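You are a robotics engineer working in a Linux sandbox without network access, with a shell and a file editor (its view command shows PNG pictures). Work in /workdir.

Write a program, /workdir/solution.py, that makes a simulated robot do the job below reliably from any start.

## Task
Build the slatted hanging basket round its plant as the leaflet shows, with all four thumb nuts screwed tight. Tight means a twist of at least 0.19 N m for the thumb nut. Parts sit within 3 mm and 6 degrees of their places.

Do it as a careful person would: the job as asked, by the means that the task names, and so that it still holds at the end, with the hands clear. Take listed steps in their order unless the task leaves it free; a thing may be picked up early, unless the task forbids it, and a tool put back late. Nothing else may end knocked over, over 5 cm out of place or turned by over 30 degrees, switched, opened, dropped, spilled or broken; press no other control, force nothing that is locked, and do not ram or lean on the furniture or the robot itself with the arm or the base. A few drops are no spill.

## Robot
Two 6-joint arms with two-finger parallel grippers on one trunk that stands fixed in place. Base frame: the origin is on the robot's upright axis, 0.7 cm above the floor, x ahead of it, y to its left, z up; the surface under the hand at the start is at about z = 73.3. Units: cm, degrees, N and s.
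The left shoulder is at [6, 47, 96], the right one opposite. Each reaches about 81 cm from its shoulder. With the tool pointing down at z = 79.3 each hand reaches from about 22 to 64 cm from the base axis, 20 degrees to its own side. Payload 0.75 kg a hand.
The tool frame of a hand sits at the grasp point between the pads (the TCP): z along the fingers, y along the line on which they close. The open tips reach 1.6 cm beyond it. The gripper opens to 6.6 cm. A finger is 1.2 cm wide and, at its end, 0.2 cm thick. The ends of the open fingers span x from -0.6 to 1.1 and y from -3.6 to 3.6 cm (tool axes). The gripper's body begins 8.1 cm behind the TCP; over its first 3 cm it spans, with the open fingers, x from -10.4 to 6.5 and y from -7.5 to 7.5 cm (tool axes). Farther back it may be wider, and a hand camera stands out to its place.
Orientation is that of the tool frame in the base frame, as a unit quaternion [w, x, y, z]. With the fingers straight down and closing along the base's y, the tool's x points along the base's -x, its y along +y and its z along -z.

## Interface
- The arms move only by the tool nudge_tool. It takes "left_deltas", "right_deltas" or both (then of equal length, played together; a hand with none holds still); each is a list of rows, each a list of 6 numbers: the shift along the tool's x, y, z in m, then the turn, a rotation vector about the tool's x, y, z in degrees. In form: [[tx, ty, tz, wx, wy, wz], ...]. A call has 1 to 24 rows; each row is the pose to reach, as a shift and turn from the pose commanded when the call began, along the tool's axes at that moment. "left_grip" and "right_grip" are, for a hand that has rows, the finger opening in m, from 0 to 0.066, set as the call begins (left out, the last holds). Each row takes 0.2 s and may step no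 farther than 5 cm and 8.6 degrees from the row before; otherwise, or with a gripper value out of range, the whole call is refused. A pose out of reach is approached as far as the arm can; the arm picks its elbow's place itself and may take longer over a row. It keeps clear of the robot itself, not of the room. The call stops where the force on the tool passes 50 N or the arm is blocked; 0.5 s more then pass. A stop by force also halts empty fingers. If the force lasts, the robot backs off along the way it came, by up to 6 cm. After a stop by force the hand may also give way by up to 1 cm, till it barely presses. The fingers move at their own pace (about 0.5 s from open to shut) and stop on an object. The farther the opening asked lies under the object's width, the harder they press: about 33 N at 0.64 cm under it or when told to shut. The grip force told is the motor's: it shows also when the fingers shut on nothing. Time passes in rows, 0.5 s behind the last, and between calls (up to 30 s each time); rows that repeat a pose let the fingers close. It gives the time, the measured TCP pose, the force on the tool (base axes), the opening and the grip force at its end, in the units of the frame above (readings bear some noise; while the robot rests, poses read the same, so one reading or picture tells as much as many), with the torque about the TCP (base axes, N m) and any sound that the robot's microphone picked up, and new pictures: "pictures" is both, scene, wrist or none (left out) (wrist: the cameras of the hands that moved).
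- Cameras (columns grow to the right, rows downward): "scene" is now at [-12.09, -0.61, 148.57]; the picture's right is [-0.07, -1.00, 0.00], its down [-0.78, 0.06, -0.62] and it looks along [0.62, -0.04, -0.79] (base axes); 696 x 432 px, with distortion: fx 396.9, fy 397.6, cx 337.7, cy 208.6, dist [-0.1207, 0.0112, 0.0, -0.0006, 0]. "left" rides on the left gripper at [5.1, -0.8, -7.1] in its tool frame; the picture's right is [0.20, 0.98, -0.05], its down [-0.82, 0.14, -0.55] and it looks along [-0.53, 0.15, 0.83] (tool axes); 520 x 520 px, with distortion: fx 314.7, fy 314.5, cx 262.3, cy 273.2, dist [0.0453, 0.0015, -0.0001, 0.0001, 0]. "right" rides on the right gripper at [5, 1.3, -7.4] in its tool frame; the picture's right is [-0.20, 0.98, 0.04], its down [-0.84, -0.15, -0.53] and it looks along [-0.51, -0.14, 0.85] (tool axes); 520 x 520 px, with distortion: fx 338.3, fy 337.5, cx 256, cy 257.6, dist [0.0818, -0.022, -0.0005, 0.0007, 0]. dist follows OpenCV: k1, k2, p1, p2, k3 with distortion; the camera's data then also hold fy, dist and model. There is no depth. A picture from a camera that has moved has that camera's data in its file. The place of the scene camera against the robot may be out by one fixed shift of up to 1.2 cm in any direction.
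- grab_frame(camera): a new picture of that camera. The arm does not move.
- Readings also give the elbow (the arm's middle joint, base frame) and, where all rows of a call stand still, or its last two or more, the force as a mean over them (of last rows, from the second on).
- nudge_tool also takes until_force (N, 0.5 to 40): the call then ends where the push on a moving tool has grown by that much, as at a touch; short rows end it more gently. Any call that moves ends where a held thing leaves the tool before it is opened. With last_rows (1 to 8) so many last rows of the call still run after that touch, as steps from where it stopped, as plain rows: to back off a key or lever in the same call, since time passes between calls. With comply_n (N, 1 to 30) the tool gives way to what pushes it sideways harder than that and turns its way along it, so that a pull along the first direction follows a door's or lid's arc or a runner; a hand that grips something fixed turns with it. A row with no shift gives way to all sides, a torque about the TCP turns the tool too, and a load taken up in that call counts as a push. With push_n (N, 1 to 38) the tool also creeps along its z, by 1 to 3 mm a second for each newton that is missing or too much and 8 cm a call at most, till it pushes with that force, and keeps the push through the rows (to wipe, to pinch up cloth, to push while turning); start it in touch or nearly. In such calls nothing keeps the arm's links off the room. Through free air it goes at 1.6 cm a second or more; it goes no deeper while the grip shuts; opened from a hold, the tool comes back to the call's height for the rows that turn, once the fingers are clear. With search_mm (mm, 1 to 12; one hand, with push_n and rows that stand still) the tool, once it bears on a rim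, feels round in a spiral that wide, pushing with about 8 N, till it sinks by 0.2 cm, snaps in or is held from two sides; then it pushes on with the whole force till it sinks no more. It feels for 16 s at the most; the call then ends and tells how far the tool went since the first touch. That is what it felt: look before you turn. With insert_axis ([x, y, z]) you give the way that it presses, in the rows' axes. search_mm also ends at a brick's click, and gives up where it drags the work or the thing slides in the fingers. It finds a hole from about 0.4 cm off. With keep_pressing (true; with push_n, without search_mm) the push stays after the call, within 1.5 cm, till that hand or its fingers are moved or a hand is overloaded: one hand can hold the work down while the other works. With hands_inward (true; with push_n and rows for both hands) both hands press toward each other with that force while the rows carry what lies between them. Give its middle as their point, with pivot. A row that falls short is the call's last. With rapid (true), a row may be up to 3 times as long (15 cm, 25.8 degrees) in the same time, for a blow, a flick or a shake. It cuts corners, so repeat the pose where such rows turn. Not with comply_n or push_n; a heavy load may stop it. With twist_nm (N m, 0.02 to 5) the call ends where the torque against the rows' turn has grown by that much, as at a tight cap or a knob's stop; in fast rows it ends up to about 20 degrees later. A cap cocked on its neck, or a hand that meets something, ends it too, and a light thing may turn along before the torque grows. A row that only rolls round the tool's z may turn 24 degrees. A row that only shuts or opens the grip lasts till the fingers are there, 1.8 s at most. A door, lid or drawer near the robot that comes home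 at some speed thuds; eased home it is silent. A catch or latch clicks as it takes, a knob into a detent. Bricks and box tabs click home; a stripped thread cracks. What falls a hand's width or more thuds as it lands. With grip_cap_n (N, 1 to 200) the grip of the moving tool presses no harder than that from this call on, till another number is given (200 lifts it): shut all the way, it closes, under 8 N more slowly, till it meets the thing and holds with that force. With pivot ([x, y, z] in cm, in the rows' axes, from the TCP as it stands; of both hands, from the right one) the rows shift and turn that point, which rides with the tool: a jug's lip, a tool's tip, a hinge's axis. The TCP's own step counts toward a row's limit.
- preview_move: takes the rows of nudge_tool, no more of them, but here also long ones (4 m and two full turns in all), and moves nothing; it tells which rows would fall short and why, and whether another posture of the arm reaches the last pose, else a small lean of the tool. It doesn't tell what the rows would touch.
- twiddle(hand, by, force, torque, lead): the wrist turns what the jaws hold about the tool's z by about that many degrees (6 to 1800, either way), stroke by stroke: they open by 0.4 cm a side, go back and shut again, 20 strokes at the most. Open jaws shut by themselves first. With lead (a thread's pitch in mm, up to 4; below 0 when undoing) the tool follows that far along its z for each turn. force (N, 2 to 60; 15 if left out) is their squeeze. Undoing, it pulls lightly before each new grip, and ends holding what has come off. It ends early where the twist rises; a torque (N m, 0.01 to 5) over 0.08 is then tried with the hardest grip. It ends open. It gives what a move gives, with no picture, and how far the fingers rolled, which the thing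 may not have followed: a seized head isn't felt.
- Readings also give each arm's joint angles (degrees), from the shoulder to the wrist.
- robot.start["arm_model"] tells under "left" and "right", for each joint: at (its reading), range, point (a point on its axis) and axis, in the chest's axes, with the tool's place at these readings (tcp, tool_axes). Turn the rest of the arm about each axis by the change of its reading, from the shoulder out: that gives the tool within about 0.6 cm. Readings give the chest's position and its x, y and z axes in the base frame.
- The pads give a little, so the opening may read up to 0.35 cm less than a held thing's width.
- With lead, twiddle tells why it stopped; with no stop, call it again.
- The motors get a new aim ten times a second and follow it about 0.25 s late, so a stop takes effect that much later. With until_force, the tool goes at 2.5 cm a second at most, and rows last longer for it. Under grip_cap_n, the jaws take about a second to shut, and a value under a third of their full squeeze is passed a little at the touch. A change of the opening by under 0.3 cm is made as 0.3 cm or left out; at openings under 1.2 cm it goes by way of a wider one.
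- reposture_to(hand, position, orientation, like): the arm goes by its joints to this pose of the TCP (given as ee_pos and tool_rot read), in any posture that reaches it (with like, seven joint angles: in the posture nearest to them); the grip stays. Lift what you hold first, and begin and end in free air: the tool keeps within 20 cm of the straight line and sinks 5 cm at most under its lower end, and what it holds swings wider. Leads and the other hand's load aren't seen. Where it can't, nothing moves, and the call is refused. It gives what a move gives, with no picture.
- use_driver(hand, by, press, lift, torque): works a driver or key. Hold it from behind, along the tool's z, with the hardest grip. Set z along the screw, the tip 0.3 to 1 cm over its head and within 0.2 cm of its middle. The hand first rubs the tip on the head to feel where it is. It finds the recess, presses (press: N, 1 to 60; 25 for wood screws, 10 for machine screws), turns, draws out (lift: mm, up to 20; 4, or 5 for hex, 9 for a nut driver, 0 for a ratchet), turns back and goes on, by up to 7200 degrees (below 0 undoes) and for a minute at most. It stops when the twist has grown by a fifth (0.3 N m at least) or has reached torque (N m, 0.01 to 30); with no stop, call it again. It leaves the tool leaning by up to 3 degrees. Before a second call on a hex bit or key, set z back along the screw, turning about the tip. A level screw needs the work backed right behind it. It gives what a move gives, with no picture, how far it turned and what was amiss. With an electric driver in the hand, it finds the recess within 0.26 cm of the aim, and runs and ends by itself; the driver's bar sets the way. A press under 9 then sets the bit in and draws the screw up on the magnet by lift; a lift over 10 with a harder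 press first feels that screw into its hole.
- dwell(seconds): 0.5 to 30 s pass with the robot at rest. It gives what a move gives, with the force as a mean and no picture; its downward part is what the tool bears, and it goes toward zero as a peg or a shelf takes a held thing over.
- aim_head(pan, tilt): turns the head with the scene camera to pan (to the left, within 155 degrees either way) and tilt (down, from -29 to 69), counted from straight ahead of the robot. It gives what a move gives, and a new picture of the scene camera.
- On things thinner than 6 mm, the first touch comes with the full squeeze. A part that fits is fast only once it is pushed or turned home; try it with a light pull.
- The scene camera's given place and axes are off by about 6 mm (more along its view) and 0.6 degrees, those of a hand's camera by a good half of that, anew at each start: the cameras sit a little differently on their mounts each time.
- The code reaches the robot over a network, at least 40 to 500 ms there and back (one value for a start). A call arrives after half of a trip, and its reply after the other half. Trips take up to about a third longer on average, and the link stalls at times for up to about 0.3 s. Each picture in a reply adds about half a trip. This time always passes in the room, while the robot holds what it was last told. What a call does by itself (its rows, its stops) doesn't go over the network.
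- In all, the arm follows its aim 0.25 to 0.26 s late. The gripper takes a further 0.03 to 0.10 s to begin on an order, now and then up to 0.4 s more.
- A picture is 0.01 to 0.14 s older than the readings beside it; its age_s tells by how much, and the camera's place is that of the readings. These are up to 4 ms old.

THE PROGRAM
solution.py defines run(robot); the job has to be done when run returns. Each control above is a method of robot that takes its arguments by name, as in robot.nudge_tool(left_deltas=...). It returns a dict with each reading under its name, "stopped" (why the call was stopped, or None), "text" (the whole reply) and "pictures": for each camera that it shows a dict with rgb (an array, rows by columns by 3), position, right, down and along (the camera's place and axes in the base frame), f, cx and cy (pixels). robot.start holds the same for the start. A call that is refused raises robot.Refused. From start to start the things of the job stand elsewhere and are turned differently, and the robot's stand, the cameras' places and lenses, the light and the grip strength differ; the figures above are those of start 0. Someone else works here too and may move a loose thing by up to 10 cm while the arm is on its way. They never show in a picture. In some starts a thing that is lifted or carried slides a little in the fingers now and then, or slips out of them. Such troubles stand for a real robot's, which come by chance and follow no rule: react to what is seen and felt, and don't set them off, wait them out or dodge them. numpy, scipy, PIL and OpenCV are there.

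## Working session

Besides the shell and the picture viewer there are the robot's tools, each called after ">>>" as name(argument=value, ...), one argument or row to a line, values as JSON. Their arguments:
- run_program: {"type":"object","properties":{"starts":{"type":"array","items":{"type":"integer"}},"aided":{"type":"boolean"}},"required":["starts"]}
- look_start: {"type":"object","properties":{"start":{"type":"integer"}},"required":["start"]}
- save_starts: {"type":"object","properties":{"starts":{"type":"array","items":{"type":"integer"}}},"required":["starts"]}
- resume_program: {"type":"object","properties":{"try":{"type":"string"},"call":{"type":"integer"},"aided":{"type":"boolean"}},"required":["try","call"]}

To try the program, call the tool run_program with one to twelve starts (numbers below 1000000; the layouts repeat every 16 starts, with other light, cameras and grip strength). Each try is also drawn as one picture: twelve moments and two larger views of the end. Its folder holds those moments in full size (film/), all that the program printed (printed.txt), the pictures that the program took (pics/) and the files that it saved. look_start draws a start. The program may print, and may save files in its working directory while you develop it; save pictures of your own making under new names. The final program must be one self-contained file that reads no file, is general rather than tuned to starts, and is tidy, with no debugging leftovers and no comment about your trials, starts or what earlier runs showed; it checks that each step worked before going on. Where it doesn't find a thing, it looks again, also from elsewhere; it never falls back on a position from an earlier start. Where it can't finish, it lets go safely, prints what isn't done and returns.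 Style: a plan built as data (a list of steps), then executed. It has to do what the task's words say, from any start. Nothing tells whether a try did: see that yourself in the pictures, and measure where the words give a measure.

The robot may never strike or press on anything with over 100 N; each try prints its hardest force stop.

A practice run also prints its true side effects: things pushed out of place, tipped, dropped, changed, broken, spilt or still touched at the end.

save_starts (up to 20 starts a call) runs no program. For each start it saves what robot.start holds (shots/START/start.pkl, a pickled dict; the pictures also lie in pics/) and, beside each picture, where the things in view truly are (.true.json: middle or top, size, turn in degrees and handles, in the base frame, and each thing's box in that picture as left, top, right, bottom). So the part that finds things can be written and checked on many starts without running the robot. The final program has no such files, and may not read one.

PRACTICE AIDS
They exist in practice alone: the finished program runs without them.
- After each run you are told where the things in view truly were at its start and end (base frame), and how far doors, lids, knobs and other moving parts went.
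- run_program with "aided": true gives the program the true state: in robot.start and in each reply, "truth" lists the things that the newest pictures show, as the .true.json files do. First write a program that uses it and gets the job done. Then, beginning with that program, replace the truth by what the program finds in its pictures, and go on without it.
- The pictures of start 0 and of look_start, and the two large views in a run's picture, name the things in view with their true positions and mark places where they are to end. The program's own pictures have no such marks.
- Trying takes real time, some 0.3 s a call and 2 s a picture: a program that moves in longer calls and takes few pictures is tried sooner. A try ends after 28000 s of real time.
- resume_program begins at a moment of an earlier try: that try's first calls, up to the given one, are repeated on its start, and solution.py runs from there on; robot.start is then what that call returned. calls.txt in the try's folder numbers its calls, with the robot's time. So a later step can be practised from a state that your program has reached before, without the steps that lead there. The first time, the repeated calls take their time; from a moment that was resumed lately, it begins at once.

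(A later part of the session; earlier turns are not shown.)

View /workdir/runs/014_start22/film.png

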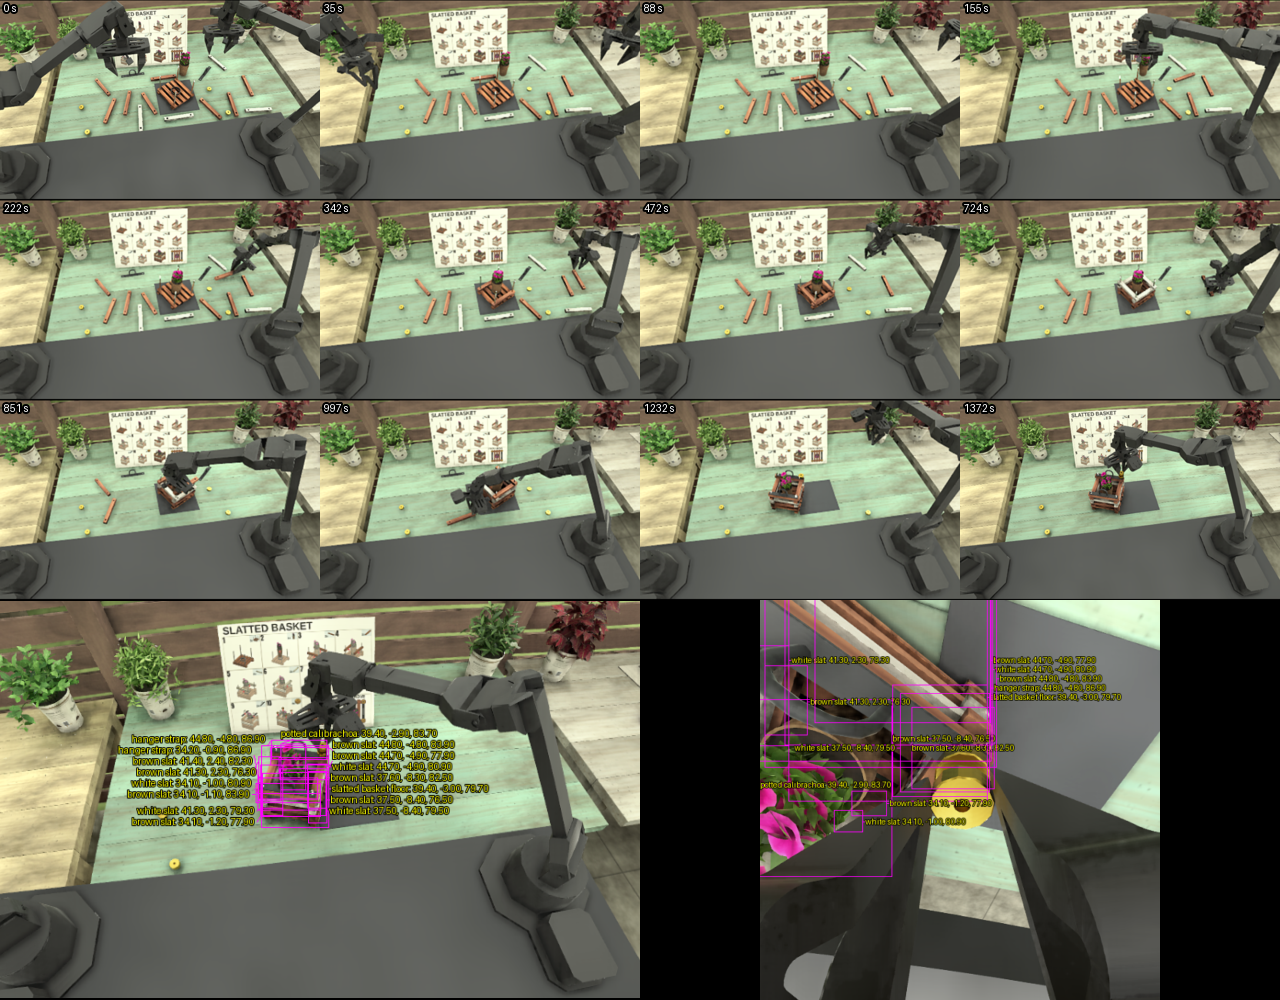

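```bash
cd /workdir && ls && wc -l src/*.py && cat src/00_head.py src/10_geometry.py src/20_arm.py
```

```text
__pycache__
ba.py
build.sh
cache
core.py
cv.py
dev.py
devlog.py
dry.py
ed.py
exp.py
fit1.py
fit2.py
geo.py
harness.py
kin.py
lj.py
mont.py
nl.py
pics
runs
shots
solution.py
src
start0
t1.py
t10.py
t2.py
t3.py
t4.py
t5.py
t6.py
t7.py
t8.py
t9.py
tmp
xp.py
   22 src/00_head.py
  171 src/10_geometry.py
  264 src/20_arm.py
   92 src/30_calib.py
  164 src/40_parts.py
  175 src/50_see.py
  221 src/60_bench.py
  178 src/70_choose.py
  152 src/80_hand.py
  164 src/85_build.py
  107 src/90_job.py
 1710 total
"""Build the slatted hanging basket round its plant.

Lengths are in cm, angles in degrees, all places in the robot's base frame.
"""
import copy
import itertools
from dataclasses import dataclass, replace
from functools import cache, cached_property

import cv2
import numpy as np
from scipy import ndimage
from scipy.sparse import coo_matrix
from scipy.sparse.csgraph import connected_components
from scipy.spatial.transform import Rotation
import devlog as dev  # DEV


class Setback(Exception):
    """An attempt went wrong in a way that another attempt may put right."""


# ---------------------------------------------------------------- geometry

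UP = np.array([0.0, 0.0, 1.0])


def rot_x(angle):
    c, s = np.cos(np.radians(angle)), np.sin(np.radians(angle))
    return np.array([[1, 0, 0], [0, c, -s], [0, s, c]])


def rot_y(angle):
    c, s = np.cos(np.radians(angle)), np.sin(np.radians(angle))
    return np.array([[c, 0, s], [0, 1, 0], [-s, 0, c]])


def rot_z(angle):
    c, s = np.cos(np.radians(angle)), np.sin(np.radians(angle))
    return np.array([[c, -s, 0], [s, c, 0], [0, 0, 1]])


def from_rotvec(vector):
    return cv2.Rodrigues(np.radians(np.asarray(vector, float)))[0]


def to_rotvec(matrix):
    return Rotation.from_matrix(matrix).as_rotvec(degrees=True)


def norm(vectors):
    return np.linalg.norm(vectors, axis=-1)


def unit(vectors):
    return vectors / (norm(vectors)[..., None] + 1e-12)


def heading(vector):
    return float(np.degrees(np.arctan2(vector[1], vector[0])))


def wrap(angle, period=360.0):
    return (angle + period / 2) % period - period / 2


def circle(radius, z=0.0, count=24):
    angles = (np.arange(count) + 0.5) * 2 * np.pi / count
    return np.c_[radius * np.cos(angles), radius * np.sin(angles), np.full(count, z)]


class Pose:
    """A rigid frame: its origin p and the matrix R whose columns are its axes."""

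    def __init__(self, p=(0, 0, 0), R=np.eye(3)):
        self.p, self.R = np.array(p, float), np.array(R, float)

    def __matmul__(self, other):
        return Pose(self.p + self.R @ other.p, self.R @ other.R)

    def __call__(self, points):
        return np.asarray(points, float) @ self.R.T + self.p

    @property
    def inverse(self):
        return Pose(-self.p @ self.R, self.R.T)

    @property
    def yaw(self):
        return heading(self.R[:, 0])

    def shifted(self, shift):
        return Pose(self.p + shift, self.R)

    def raised(self, height):
        return self.shifted(UP * height)

    def nudged(self, change):
        """The pose after a shift and a turn (six numbers) along its own axes."""
        return self @ Pose(change[:3], from_rotvec(change[3:6]))

    def towards(self, other, share):
        turn = to_rotvec(self.R.T @ other.R) * share
        return Pose(self.p + (other.p - self.p) * share, self.R @ from_rotvec(turn))


FINGERS_DOWN = np.diag([-1.0, 1.0, -1.0])


# ---------------------------------------------------------------- pictures

class View:
    """A picture with its lens and the pose of the camera that took it."""

    def __init__(self, picture, arm=None):
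        self.rgb = np.ascontiguousarray(picture["rgb"], np.uint8)
        self.f = float(picture["f"])
        self.matrix = np.array([[self.f, 0, picture["cx"]],
                                [0, picture.get("fy", self.f), picture["cy"]], [0, 0, 1]])
        self.dist = np.array(picture.get("dist", np.zeros(5)), float)
        axes = np.array([picture["right"], picture["down"], picture["along"]], float).T
        self.pose = Pose(picture["position"], Rotation.from_matrix(axes).as_matrix())
        self.clear = np.ones(self.rgb.shape[:2], bool)
        if arm is not None:
            self.arm, self.side, self.motors, self.gap = arm, arm.side, arm.motors.copy(), arm.gap
            self.attach(arm)

    def attach(self, arm):
        """Take the camera's pose from the arm's calibration and blank out the fingers."""
        self.tool = arm.pose_at(self.motors)
        self.pose = self.tool @ arm.mount
        self.clear[:] = True
        for side in (-1, 1):
            self.blank(self.tool(finger_points(self.gap, side)), 13 if arm.calibrated else 61)

    def blank(self, points, margin=13):
        """Disregard what the convex body spanned by these points hides."""
        self.clear &= cv2.dilate(self.silhouette(points), np.ones((margin, margin), np.uint8)) == 0

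    def in_tool_frame(self):
        twin = copy.copy(self)
        twin.pose = self.arm.mount
        return twin

    @cached_property
    def colour(self):
        """The picture, balanced against the table's paint."""
        return cv2.GaussianBlur((self.rgb * self.arm.balance).astype(np.float32), (0, 0), 0.6)

    def project(self, points):
        local = (np.asarray(points, float) - self.pose.p) @ self.pose.R
        x, y = np.moveaxis(local[..., :2] / np.maximum(local[..., 2:], 0.3), -1, 0)
        k1, k2, p1, p2, k3 = self.dist
        r2 = np.minimum(x * x + y * y, 3.0)
        radial = 1 + r2 * (k1 + r2 * (k2 + r2 * k3))
        u = x * radial + 2 * p1 * x * y + p2 * (r2 + 2 * x * x)
        v = y * radial + 2 * p2 * x * y + p1 * (r2 + 2 * y * y)
        return np.stack([u, v], -1) * self.matrix.diagonal()[:2] + self.matrix[:2, 2]

    def local_rays(self, pixels):
        pixels = np.asarray(pixels, float)
        flat = cv2.undistortPointsIter(pixels.reshape(-1, 1, 2), self.matrix, self.dist, None, None,
                                       (cv2.TERM_CRITERIA_COUNT, 20, 0)).reshape(-1, 2)
        return unit(np.c_[flat, np.ones(len(flat))]).reshape(*pixels.shape[:-1], 3)

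    def on_plane(self, pixels, point, normal=UP):
        """Where the rays of these pixels meet a plane."""
        rays = self.local_rays(pixels) @ self.pose.R.T
        return self.pose.p + rays * (((point - self.pose.p) @ normal) / (rays @ normal))[..., None]

    def shows(self, pixels, border=2):
        """Which pixels lie inside the picture and beside the fingers."""
        rows, cols = self.clear.shape
        u, v = np.moveaxis(np.round(pixels).astype(int), -1, 0)
        inside = (u >= border) & (u < cols - border) & (v >= border) & (v < rows - border)
        return inside & self.clear[v.clip(0, rows - 1), u.clip(0, cols - 1)]

    def silhouette(self, points):
        """Mask of the convex body spanned by these points."""
        mask = np.zeros(self.rgb.shape[:2], np.uint8)
        points = points[(points - self.pose.p) @ self.pose.R[:, 2] > 0.3]
        if len(points) > 2:
            pixels = np.round(self.project(points)).clip(-20000, 20000).astype(np.int32)
            cv2.fillConvexPoly(mask, cv2.convexHull(pixels), 1)
        return mask


def sample(image, pixels):
    """Interpolated values of an image on a two-dimensional array of pixel places."""
    return cv2.remap(image, np.asarray(pixels, np.float32), None, cv2.INTER_LINEAR,
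                     borderMode=cv2.BORDER_REPLICATE)


# ---------------------------------------------------------------- arms

FINGERTIP = 1.6           # how far the tips reach beyond the grasp point
WIDE_OPEN = 6.6
WRIST_TO_TOOL = np.array([[0.0, 0, 1], [0, 1, 0], [-1, 0, 0]])
MOTOR_LOW = np.array([-100.0, -60, 21, -150, 14, -168])
MOTOR_HIGH = np.array([100.0, 67.5, 165, 150, 122, 168])
# A finger's cross-sections, from the tip back: z, lowest x, highest x, thickness.
FINGER = np.array([[1.6, -0.6, 0.7, 0.2], [-1.4, -1.5, 1.6, 1.3],
                   [-4.8, -2.6, 2.6, 2.0], [-7.8, -2.3, 2.3, 2.2]])


@cache
def finger_points(gap, side):
    """Points on the surface of one finger, in the tool frame."""
    z = np.linspace(FINGER[-1, 0], FINGER[0, 0], 15)
    low, high, thick = (np.interp(z, FINGER[::-1, 0], FINGER[::-1, k]) for k in (1, 2, 3))
    return np.vstack([np.c_[low + (high - low) * across, side * (gap / 2 + thick * out), z]
                      for across in (0, 0.25, 0.5, 0.75, 1) for out in (0, 1)])


def box_points(xs, ys, zs, step=0.9):
    spans = [np.linspace(a, b, int(np.ceil((b - a) / step)) + 1) for a, b in (xs, ys, zs)]
    grid = np.stack(np.meshgrid(*spans, indexing="ij"), -1)
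    shell = np.ones(grid.shape[:3], bool)
    shell[1:-1, 1:-1, 1:-1] = False
    return grid[shell]


class Arm:
    """One arm: its kinematics, its calibration and its moves, which make up for joint friction."""

    def __init__(self, robot, side):
        self.robot, self.side = robot, side
        self.inward = 1 if side == "right" else -1
        model = robot.start["arm_model"][side]
        points = np.array(model["point"]) + robot.start["chest position"]
        self.shoulder = points[1]
        start = self._angles(model["at"])
        self.upper = (points[3] - points[1]) @ rot_z(start[0]) @ rot_y(start[1]) * [1, 0, 1]
        self.fore = norm(points[5] - points[3])
        self.hand = norm(np.subtract(model["tcp"], model["point"][5]))
        self.offsets = np.zeros(6)
        self.calibrated = False
        # Where a motor comes to rest against its aim after moving down (row 0) or up (row 1).
        self.lag = np.array([[0.15, 1.15, 0.6, 0.3, 0.3, 0.15], [-0.15, -0.7, -0.45, -0.2, -0.2, -0.15]])
        self.sense = np.zeros(6)
        self.read(robot.start)
        self.aim, self.anchored = self.motors.copy(), False
        self.mount = self.pose.inverse @ View(robot.start["pictures"][side]).pose
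        self.body = np.vstack([box_points((-1.9, 1.9), (-7.5, 7.5), (-10.2, -7.8)),
                               box_points((-3, 3), (-3.5, 3.5), (-17, -9), 1.5),
                               box_points((-10.4, -3), (-2.2, 2.2), (-14, -10), 1.2),
                               box_points((-3, 1.4), (-1, 1), (-2, 0.4)) + self.mount.p])

    def _angles(self, reading):
        return np.delete(reading, 2) * [self.inward, 1, 1, self.inward, 1, self.inward]

    def forward(self, joints):
        upper = rot_z(joints[0]) @ rot_y(joints[1])
        fore = upper @ rot_y(joints[2] - 90)
        hand = fore @ rot_x(joints[3]) @ rot_y(joints[4]) @ rot_x(joints[5])
        tip = self.shoulder + upper @ self.upper + fore[:, 0] * self.fore + hand[:, 0] * self.hand
        return Pose(tip, hand @ WRIST_TO_TOOL)

    def pose_at(self, motors):
        return self.forward(motors + self.offsets)

    @property
    def pose(self):
        return self.pose_at(self.motors)

    def solve(self, pose, margin=0.0):
        """The motor angles that put the tool at this pose, or None if it is out of reach."""
        wrist = pose.p - pose.R[:, 2] * self.hand - self.shoulder
        span, upper = norm(wrist), norm(self.upper)
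        bend = (span ** 2 - upper ** 2 - self.fore ** 2) / (2 * upper * self.fore)
        if abs(bend) >= 1:
            return None
        crook = np.arctan2(self.upper[0], self.upper[2])
        rise = np.arccos((span ** 2 + upper ** 2 - self.fore ** 2) / (2 * span * upper))
        base = np.degrees([np.arctan2(wrist[1], wrist[0]),
                           np.arctan2(norm(wrist[:2]), wrist[2]) - rise - crook, np.arccos(bend) + crook])
        m = (rot_z(base[0]) @ rot_y(base[1] + base[2] - 90)).T @ pose.R @ WRIST_TO_TOOL.T
        hand = np.degrees([np.arctan2(m[1, 0], -m[2, 0]), np.arccos(np.clip(m[0, 0], -1, 1)),
                           np.arctan2(m[0, 1], m[0, 2])])
        motors = np.r_[base, hand] - self.offsets
        if np.any(motors < MOTOR_LOW + margin) or np.any(motors > MOTOR_HIGH - margin):
            return None
        return motors

    def reach_to(self, point):
        return norm(np.asarray(point)[..., :2] - self.shoulder[:2])

    def forearm(self, motors):
        """Points along the arm's middle line from the wrist to the elbow."""
        joints, tool = motors + self.offsets, self.pose_at(motors)
        elbow = self.shoulder + rot_z(joints[0]) @ rot_y(joints[1]) @ self.upper
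        return np.linspace(tool([0, 0, -self.hand]), elbow, 12)

    def jacobian(self, motors, point=(0, 0, 0)):
        """Shift of a point of the tool frame for one degree of each motor."""
        here = self.forward(motors)(point)
        return np.array([self.forward(motors + step)(point) - here for step in np.eye(6) * 0.01]).T * 100

    def read(self, reply):
        """Take over a reply's readings; the tool's place refines the rounded joint angles."""
        rough = self._angles(reply[f"{self.side}_joint angles"])
        slope = self.jacobian(rough)
        miss = reply[f"{self.side}_ee_pos"] - self.forward(rough).p
        self.motors = rough + slope.T @ np.linalg.solve(slope @ slope.T + 0.15 * np.eye(3), miss)
        self.gap = reply[f"{self.side}_finger_gap"]
        self.force = np.array(reply[f"{self.side}_force"])
        self.torque = np.array(reply[f"{self.side}_ft_torque"])

    def send(self, aims, grip=None, look=False, **options):
        """Play a list of motor aims as rows. Returns the hand camera's view if one is asked for."""
        aims = list(aims)
        while aims:
            batch, aims = aims[:20], aims[20:]
            origin = self.forward(self.aim).inverse
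            steps = [origin @ self.forward(aim) for aim in batch]
            call = {f"{self.side}_deltas": [np.r_[s.p / 100, to_rotvec(s.R)].tolist() for s in steps]}
            if grip is not None:
                call[f"{self.side}_grip"] = float(np.clip(grip, 0, WIDE_OPEN)) / 100
            if look and not aims:
                call["pictures"] = "wrist"
            reply = self.robot.nudge_tool(**call, **options)
            self.read(reply)
            self.aim = batch[-1].copy()
            if reply["stopped"]:
                self.aim, self.anchored = self.motors.copy(), False
                raise Setback(f"the {self.side} arm was stopped: {reply['stopped']}")
        return View(reply["pictures"][self.side], self) if look else None

    def anchor(self):
        """In free air, give the arm an absolute aim, so that later rows start from a known pose."""
        if not self.anchored:
            motors = np.clip(self.motors, MOTOR_LOW, MOTOR_HIGH)
            pose = self.forward(motors)
            like = np.insert(motors * [self.inward, 1, 1, self.inward, 1, self.inward], 2, 0)
            quaternion = np.roll(Rotation.from_matrix(pose.R).as_quat(), 1)
            reply = self.robot.reposture_to(hand=self.side, position=pose.p.tolist(),
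                                            orientation=quaternion.tolist(), like=like.tolist())
            self.read(reply)
            self.aim, self.anchored = motors, not reply["stopped"]

    def _lead(self, sense):
        """How far each aim must lie ahead for a motor that moves in this sense (0: rests)."""
        return -(self.lag[0] * (1 - sense) + self.lag[1] * (1 + sense)) / 2

    def follow(self, path, hold=0, learn=True, **options):
        """Move along a list of motor angles, one to a row."""
        path = np.array([self.motors, *path])
        travel = np.abs(np.diff(path, axis=0)).sum(0)
        aims = []
        for before, after in zip(path, path[1:]):
            self.sense = np.where(np.abs(after - before) > 1e-4, np.sign(after - before), self.sense) * (travel > 0.03)
            aims += self._between(aims[-1] if aims else self.aim, after + self._lead(self.sense), 4.8, 8.4)
        view = self.send(aims + aims[-1:] * hold, **options)
        if learn:
            last_run = (path[-1] - np.where(self.sense > 0, path.min(0), path.max(0))) * self.sense
            moved = np.abs(self.motors - path[0]) > 0.05
            for joint in np.flatnonzero((last_run > 0.03) & (self.sense != 0)):
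                miss = np.clip(self.motors[joint] - path[-1, joint], -0.6, 0.6)
                self.lag[int(self.sense[joint] > 0), joint] += (0.35 if moved[joint] else 0.6) * miss
        return view

    def _between(self, start, end, shift, turn):
        """Motor angles from start (left out) to end in steps of at most this shift and turn."""
        count = 1
        while True:
            path = [start + (end - start) * k / count for k in range(count + 1)]
            poses = [self.forward(motors) for motors in path]
            worst = max(max(norm(b.p - a.p) / shift, norm(to_rotvec(a.R.T @ b.R)) / turn)
                        for a, b in zip(poses, poses[1:]))
            worst = max(worst, np.abs(end - start).max() / count / 12)
            if worst <= 1:
                return path[1:]
            count = max(count + 1, int(count * worst))

    def reach(self, pose):
        motors = self.solve(pose)
        if motors is None:
            raise Setback(f"a pose is out of the {self.side} arm's reach")
        return motors

    def line(self, start, end, step):
        """Motor angles along a straight line of the tool."""
        count = max(1, int(np.ceil(max(norm(end.p - start.p) / step, norm(to_rotvec(start.R.T @ end.R)) / 7))))
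        return [self.reach(start.towards(end, (k + 1) / count)) for k in range(count)]

    def sweep(self, start, end):
        """Motor angles along the joints' shortest way, with a pause at its start so that no corner is cut."""
        return [start] + self._between(start, end, 3.4, 7.5)

    def way(self, start, pose):
        """Motor angles to a pose: along a straight line if the arm can follow one."""
        try:
            return [start] + self.line(self.pose_at(start), pose, 2.5)
        except Setback:
            return self.sweep(start, self.reach(pose))

    def slide(self, *poses, step=2.5, **options):
        """Move the tool in straight lines through these poses."""
        path = []
        for start, end in zip((self.pose, *poses), poses):
            path += self.line(start, end, step)
        return self.follow(path, **options)

    def swing(self, pose, **options):
        """Move to a pose by the joints' shortest way."""
        return self.follow(self.sweep(self.motors, self.reach(pose))[1:], **options)

    def settle(self, pose, tolerance, points=((0, 0, 0),), slack=0.15, tries=10):
        """Correct until these tool points lie within tolerance sideways, and within slack in height."""
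        wanted = self.reach(pose)
        weights = np.tile([1 / tolerance, 1 / tolerance, 1 / slack], len(points))
        slope = np.vstack([self.jacobian(wanted + self.offsets, point) for point in points]) * weights[:, None]
        for attempt in range(tries + 1):
            miss = pose(points) - self.pose(points)
            error = wanted - self.motors
            if norm(miss[:, :2]).max() < tolerance and np.abs(miss[:, 2]).max() < slack and np.abs(error).max() < 1.2:
                return True
            if attempt < tries:
                self.follow([self.motors + self._fewest_motors(slope, miss.ravel() * weights, error)], hold=1)
        return False

    @staticmethod
    def _fewest_motors(slope, miss, error):
        """The correction with the least expected miss: each motor that moves adds its own scatter."""
        scatter = np.array([0.07, 0.1, 0.1, 0.16, 0.16, 0.12])
        slope, miss = np.vstack([slope, np.eye(6) / 0.9]), np.r_[miss, error / 0.9]
        best, least = error, np.inf
        for used in itertools.product((False, True), repeat=6):
            used = np.array(used)
            if used.any():
                step = np.zeros(6)
                step[used] = np.linalg.lstsq(slope[:, used], miss, rcond=None)[0]
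                likely = np.sign(step) * np.maximum(np.abs(step), 1.5 * scatter)
                cost = np.sum((slope @ likely - miss) ** 2) + np.sum((slope * scatter * used) ** 2)
                if cost < least:
                    best, least = step, cost
        return best

    def rest(self, rows=1, **options):
        """Hold still, to work the fingers or to take a picture."""
        return self.send([self.aim] * rows, **options)

    def roll(self, angle, step=23.5, wait=0, **options):
        """After some rows' wait, turn the last joint alone to this angle."""
        angles = np.linspace(self.aim[5], angle, int(np.ceil(abs(angle - self.aim[5]) / step)) + 1)[1:]
        return self.send([self.aim] * wait + [np.r_[self.aim[:5], value] for value in angles], **options)

    def look(self):
        return self.rest(look=True)

    def above(self, bearing, radius, height, yaw=0.0, pitch=0.0, roll=0.0):
        """A pose with the fingers about downward, given round the shoulder; angles count inward."""
        facing = rot_z(self.inward * bearing)
        turn = rot_z(self.inward * yaw) @ rot_y(-pitch) @ rot_x(self.inward * roll)
        return Pose(self.shoulder * [1, 1, 0] + facing @ [radius, 0, height], facing @ turn @ FINGERS_DOWN)
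```

```bash
cd /workdir && cat src/30_calib.py src/40_parts.py
```

```text
# ---------------------------------------------------------------- calibration

# Views round each shoulder: bearing, radius, height, yaw, pitch, roll.
SURVEY_VIEWS = [
    (-12, 40, 103, 20, -8, 0), (12, 42, 104, 65, 0, 12), (35, 42, 101, 35, -12, 0), (58, 40, 104, 10, -10, 0),
    (55, 34, 103, -35, 0, 0), (45, 44, 101, -75, 5, 12), (28, 46, 103, -10, 5, -20), (15, 40, 102, -55, -5, -12),
    (40, 28, 106, 0, -10, 18), (20, 30, 101, 10, 8, -18), (5, 40, 101, 15, -18, 0), (0, 27, 104, -15, -5, 18),
    (-22, 36, 101, 50, 0, -15), (-38, 31, 106, -35, 0, 0), (-28, 27, 104, 0, -8, 0)]


def feature_tracks(views):
    """Features seen in several views: for each sighting its view, its track and its ray."""
    sift = cv2.SIFT_create(1400, contrastThreshold=0.01, enable_precise_upscale=True)
    rays, codes = [], []
    for view in views:
        grey = cv2.cvtColor(view.rgb, cv2.COLOR_RGB2GRAY)
        spots, code = sift.detectAndCompute(grey, view.clear.astype(np.uint8))
        rays.append(view.local_rays([spot.pt for spot in spots]))
        codes.append(np.sqrt(code / code.sum(1, keepdims=True)))
    first = np.cumsum([0] + [len(r) for r in rays])
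    links = []
    for i, j in itertools.combinations(range(len(views)), 2):
        alike = codes[i] @ codes[j].T
        own = np.arange(len(alike))
        match, best = alike.argmax(1), alike.max(1)
        mutual = best >= alike.max(0)[match]
        alike[own, match] = 0
        a = own[mutual & (1 - best < 0.6 * (1 - alike.max(1)))]
        if len(a) < 14:
            continue
        flat = [r[:, :2] / r[:, 2:] for r in (rays[i][a], rays[j][match[a]])]
        agree = cv2.findEssentialMat(*flat, np.eye(3), cv2.RANSAC, 0.99, 1.2 / views[i].f, 150)[1]
        if agree is not None and agree.sum() >= 12:
            a = a[agree.ravel() > 0]
            links.append(np.c_[first[i] + a, first[j] + match[a]])
    if not links:
        raise Setback("the hand cameras' pictures have nothing in common")
    links = np.vstack(links)
    graph = coo_matrix((np.ones(len(links)), links.T), shape=(first[-1], first[-1]))
    track = connected_components(graph, directed=False)[1]
    seen_in = np.repeat(np.arange(len(views)), np.diff(first))
    sightings = np.bincount(track)
    distinct = np.bincount(np.unique(np.c_[track, seen_in], axis=0)[:, 0])
    keep = ((sightings >= 2) & (sightings == distinct))[track]
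    return seen_in[keep], np.unique(track[keep], return_inverse=True)[1], np.vstack(rays)[keep]


def calibrate(arms, views):
    """Find the joints' zero errors and the hand cameras' seats. Returns the table's height."""
    seen_in, track, rays = feature_tracks(views)
    gather = coo_matrix((np.ones(len(track)), (track, np.arange(len(track))))).tocsr()
    spread = np.tile([0.5, 0.6, 0.8, 3, 3, 3, 0.3, 0.3, 0.3, 0.25, 0.25, 0.25], len(arms))

    def triangulate(errors, weights):
        errors = dict(zip(arms, errors.reshape(-1, 12)))
        poses = [arms[v.side].forward(v.motors + errors[v.side][:6]) @ arms[v.side].mount.nudged(errors[v.side][6:])
                 for v in views]
        origins = np.array([pose.p for pose in poses])[seen_in]
        along = np.einsum("nij,nj->ni", np.array([pose.R for pose in poses])[seen_in], rays)
        across = (np.eye(3) * 1.000001 - along[:, :, None] * along[:, None]) * weights[:, None, None] ** 2
        points = np.linalg.solve((gather @ across.reshape(-1, 9)).reshape(-1, 3, 3),
                                 (gather @ np.einsum("nij,nj->ni", across, origins))[..., None])[..., 0]
        sight = points[track] - origins
        return points, (unit(sight) - along) * views[0].f, norm(sight)

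    errors, trust, distance = np.zeros(len(spread)), np.ones(len(track)), np.full(len(track), 40.0)
    for blur in (30, 15, 8, 4, 2, 1, 1, 0.6, 0.6, 0.6, 0.6, 0.6):
        points, miss, distance = triangulate(errors, trust / distance)
        trust = (distance > 12) / (1 + (norm(miss) / blur / 2) ** 2) + 1e-4
        sound = (gather @ (trust > 0.6) >= 3) & (np.abs(points[:, 2] - 74) < 4) & (np.abs(points[:, 1]) < 75)
        heights = points[sound, 2]
        if len(heights) < 15:
            raise Setback("too little of the table was recognised")
        table = heights[np.exp(-((heights[:, None] - heights) / 0.2) ** 2).sum(1).argmax()]
        level = sound * (blur <= 1) * 3 / (1 + ((points[:, 2] - table) / 0.2) ** 2) + 1e-9

        def residuals(trial):
            places, off, _ = triangulate(trial, trust / distance)
            uneven = places[:, 2] - np.average(places[:, 2], weights=level ** 2)
            return np.r_[(off * trust[:, None]).ravel(), uneven * level, trial / spread]

        now = residuals(errors)
        slope = np.array([residuals(errors + step) - now for step in np.eye(len(errors)) * 1e-3]).T * 1e3
        errors -= np.linalg.solve(slope.T @ slope, slope.T @ now)
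    table = np.average(triangulate(errors, trust / distance)[0][:, 2], weights=level ** 2)
    for arm, own in zip(arms.values(), errors.reshape(-1, 12)):
        arm.offsets, arm.mount, arm.calibrated = own[:6], arm.mount.nudged(own[6:]), True
    for view in views:
        view.attach(arms[view.side])
    return float(table)


# ---------------------------------------------------------------- the kit

# Sizes at scale 1. A part's frame lies in the middle of its underside, with x along its length.
SIZE = {"brown": (15, 1.8, 1.6), "white": (15, 1.8, 1.6), "strap": (14, 1.8, 0.3),
        "nut": (2.46, 2.46, 1.1), "plant": (5.6, 5.6, 8.8), "floor": (15, 15, 2.6), "rods": (12, 12, 13.7)}
NAMES = {"brown": "a brown slat", "white": "a white slat", "strap": "a strap", "nut": "a nut",
         "plant": "the plant", "floor": "the basket's floor"}
SLATS = ("brown", "white")
ROD = 6.0                 # rods and holes stand this far from the middle
ROD_TOP = 13.7
RING_RADIUS, RING_TOP = 2.55, 3.6
LOOP_LEG, LOOP_TOP, WIRE = 1.8, 4.8, 0.5
PLANT_TOP, POT_FOOT = 17.0, 2.19
BOARDS = (-6, -3, 0, 3, 6)
CORNERS = np.array([[1, 1, 0], [-1, 1, 0], [-1, -1, 0], [1, -1, 0]]) * ROD

# The room that things take up, as rounded prisms: x, y, half length, half width, radius, foot, top.
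RODS = [(x, y, 0, 0, 0.3, 2.6, ROD_TOP) for x, y, _ in CORNERS]
PRISMS = {"brown": [(0, 0, 7.4, 0.8, 0.1, 0, 1.6)], "white": [(0, 0, 7.4, 0.8, 0.1, 0, 1.6)],
          "strap": [(0, 0, 6.9, 0.8, 0.1, 0, 0.3), (0, 0, 1.8, 0, 0.25, 0, 3.6), (0, 0, 1.2, 0, 0.25, 0, LOOP_TOP)],
          "nut": [(0, 0, 0, 0, 1.25, 0, 1.1)],
          "plant": [(0, 0, 0, 0, 2.4, 0, 4), (0, 0, 0, 0, 2.8, 4, PLANT_TOP)],
          "floor": [(0, 0, 7.4, 7.4, 0.1, 0, 2.6), (0, 0, 0, 0, RING_RADIUS, 0, RING_TOP), *RODS],
          "rods": RODS,
          "basket": [(0, 0, 7.4, 7.4, 0.1, 0, ROD_TOP), (0, 0, 0, 0, 2.8, 0, 2.6 + PLANT_TOP),
                     (0, 0, 1.8, ROD, 0.25, 0, 12.2 + LOOP_TOP)]}


def block(length, width, low, high, x=0.0, y=0.0):
    return np.array([CORNERS / ROD * [length / 2, width / 2, 0] * full + [x, y, z]
                     for full, z in ((0, low), (1, low), (1, high), (0, high))])


def turned(profile, x=0.0, count=24):
    return np.array([circle(radius, z, count) + [x, 0, 0] for radius, z in profile])


def edges_of(rings, step):
    """Points on the edges of a surface given as rings of corners: place, direction and both faces' normals."""
    after = np.roll(rings, -1, 1)
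    faces = unit(np.cross(after[1:] - rings[:-1], rings[1:] - after[:-1]))
    edges = np.vstack([np.stack([rings[1:-1], after[1:-1], faces[:-1], faces[1:]], 2).reshape(-1, 4, 3),
                       np.stack([rings[:-1], rings[1:], faces, np.roll(faces, 1, 1)], 2).reshape(-1, 4, 3)])
    points = []
    for start, end, one, other in edges[np.sum(edges[:, 2] * edges[:, 3], 1) < 0.999]:
        count = int(np.ceil(np.sqrt(norm(end - start) / step) * 1.5 - 0.6))
        points += [[start + (end - start) * (k + 0.5) / count, unit(end - start), one, other] for k in range(count)]
    return np.array(points)


@cache
def model_edges(kind):
    length, width, height = SIZE[kind]
    if kind == "floor":
        points = np.vstack([edges_of(block(length, 1.8, height / 2, height, y=y)[1:], 0.25) for y in BOARDS])
        return points[norm(points[:, 0, :2]) > 3.6]
    if kind == "rods":
        rod = turned([*((0.3, z) for z in (2.6, 5.8, 9, 11, 12.2, 13, ROD_TOP - 0.07)), (0.23, ROD_TOP), (0, ROD_TOP)])
        return np.vstack([edges_of(rod + corner, 0.03) for corner in CORNERS])
    if kind == "nut":
        return edges_of(turned([(0, 0), (length / 2, 0), (length / 2, height), (0.31, height), (0.31, height - 0.03)]), 0.15)
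    if kind == "plant":
        profile = [(0, 0), (POT_FOOT, 0), (2.72, 6.7), (2.8, 6.71), (2.82, height), (2.62, height), (2.62, height - 0.01)]
        return edges_of(turned(profile, count=36), 0.1)
    edges = [edges_of(block(length, width, 0, height), 0.04)]
    bore = [(0.6, height), (0.5, height), (0.37, height - 0.17), (0.37, height - 0.2)]
    if kind == "strap":
        bore = [(0.6, height), (0.38, height), (0.38, height - 0.03)]
        wire, bend = circle(WIRE / 2, 0, 18) - [LOOP_LEG, 0, 0], LOOP_TOP - LOOP_LEG - WIRE / 2
        arch = [wire @ rot_y(angle).T + UP * bend for angle in range(0, 181, 15)]
        edges.append(edges_of(np.array([wire + UP * height, *arch, arch[-1] + UP * (height - bend)]), 0.08))
    return np.vstack(edges + [edges_of(turned(bore, x), 0.2) for x in (-ROD, ROD)])


@dataclass(eq=False)
class Part:
    kind: str
    pose: Pose
    scale: float
    built: bool = False
    view: View = None       # the close view that it was last measured in

    @property
    def size(self):
        return np.array(SIZE[self.kind]) * self.scale

    def at(self, points):
        """Where points of the scale-1 model are."""
        return self.pose(np.asarray(points, float) * self.scale)

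    def varied(self, change):
        """A copy, shifted and turned in its own axes and scaled (seven numbers)."""
        return replace(self, pose=self.pose.nudged(change), scale=self.scale * (1 + change[6]))

    @property
    def upright(self):
        return self.pose.R[2, 2] > 0.95

    def skin(self):
        return self.at(model_skin(self.kind))


@cache
def model_skin(kind):
    """Points all over a part's surface."""
    return np.vstack([box_points((x - a - r, x + a + r), (y - b - r, y + b + r), (low, high), 1.2) if a else
                      np.vstack([circle(r, z, int(3 + 3 * r)) + [x, y, 0] for z in np.linspace(low, high, 8)])
                      for x, y, a, b, r, low, high in PRISMS[kind]])


@dataclass(eq=False)
class Grasp:
    tool: Pose              # in the part's frame
    width: float
    opening: float
    approach: float         # length of the straight way in, along the fingers
    cost: float
    builds: bool            # whether the part can be built in with it


def grasp_at(contact, width, play, sole, yaw, lean, roll=0, cost=0.0, builds=False, approach=3.0, beyond=1.8):
    """A grasp at a point of a part, with the fingertips staying above the height of sole."""
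    turn = rot_z(yaw) @ rot_x(roll) @ rot_y(-lean) @ FINGERS_DOWN
    opening = min(width + 2 * play, WIDE_OPEN)
    room = contact[2] - sole - 0.65 * abs(turn[2, 0]) - (opening / 2 + 0.2) * abs(turn[2, 1])
    beyond = min(beyond, room / -turn[2, 2])
    return Grasp(Pose(contact + turn[:, 2] * (beyond - FINGERTIP), turn), width, opening, approach,
                 cost + abs(lean) / 30 + abs(roll) / 8, builds)


@cache
def grasps_of(kind, scale):
    """The ways to take an upright part, the best first."""
    def point(x, y, z):
        return np.array([x, y, z]) * scale

    width = SIZE[kind][1] * scale
    if kind in SLATS:
        grasps = [grasp_at(rot_z(yaw) @ point(x, 0, 0.9), width, 0.5 if roll else 0.7, 0.15 if roll else 0.35,
                           yaw, lean, roll, cost=-min(lean, 8) / 15, builds=x == -4.3 and not roll and lean <= 32)
                  for yaw in (0, 180) for x in (-4.3, 0, 4.3) for lean in (-20, -10, 0, 8, 16, 24, 32, 42)
                  for roll in (0, -12, 12, -24, 24, -32, 32)]
    elif kind == "strap":
        leans = (-20, -10, 0, 10, 20, 30, 40, 48)
        grasps = [grasp_at(point(0, 0, 4.3), WIRE * scale, 0.5, 1.0, yaw, lean, roll, builds=not roll and lean <= 20)
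                  for yaw in (0, 180) for lean in leans for roll in (0, -12, 12, -24, 24)]
        grasps += [grasp_at(point(0, 0, 2.6), (2 * LOOP_LEG + WIRE) * scale, 0.9, 1.0, yaw + skew, lean,
                            cost=0.5 + abs(skew) / 10, approach=4.5)
                   for yaw in (-90, 90) for skew in (0, -15, 15) for lean in leans]
    elif kind == "nut":
        grasps = [grasp_at(point(0, 0, 0.7), width, 0.7, 0.2, yaw, lean, builds=not lean)
                  for yaw in range(0, 360, 15) for lean in (-30, -15, 0, 12, 22, 32, 42)]
    elif kind == "plant":
        grasps = [grasp_at(point(0, 0, 8.0), width, 1.0, 0, yaw, lean, builds=True, approach=6.5, beyond=1.3)
                  for yaw in range(0, 360, 10) for lean in (42, 50, 60)]
    else:
        grasps = [grasp_at(point(0, 0, 3.2), 2 * RING_RADIUS * scale, 1.0, 2.8 * scale, yaw, lean, approach=4.5)
                  for yaw in range(0, 360, 15) for lean in (-8, 0, 8, 16)]
        grasps += [grasp_at(rot_z(yaw) @ point(-6.2, y, 2.1), 1.8 * scale, 0.35, 1.55 * scale, yaw, lean,
                            cost=6 + abs(y))
                   for yaw in (0, 180) for y in (0, -3, 3) for lean in (20, 30, 40)]
    return sorted(grasps, key=lambda grasp: grasp.cost)
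```

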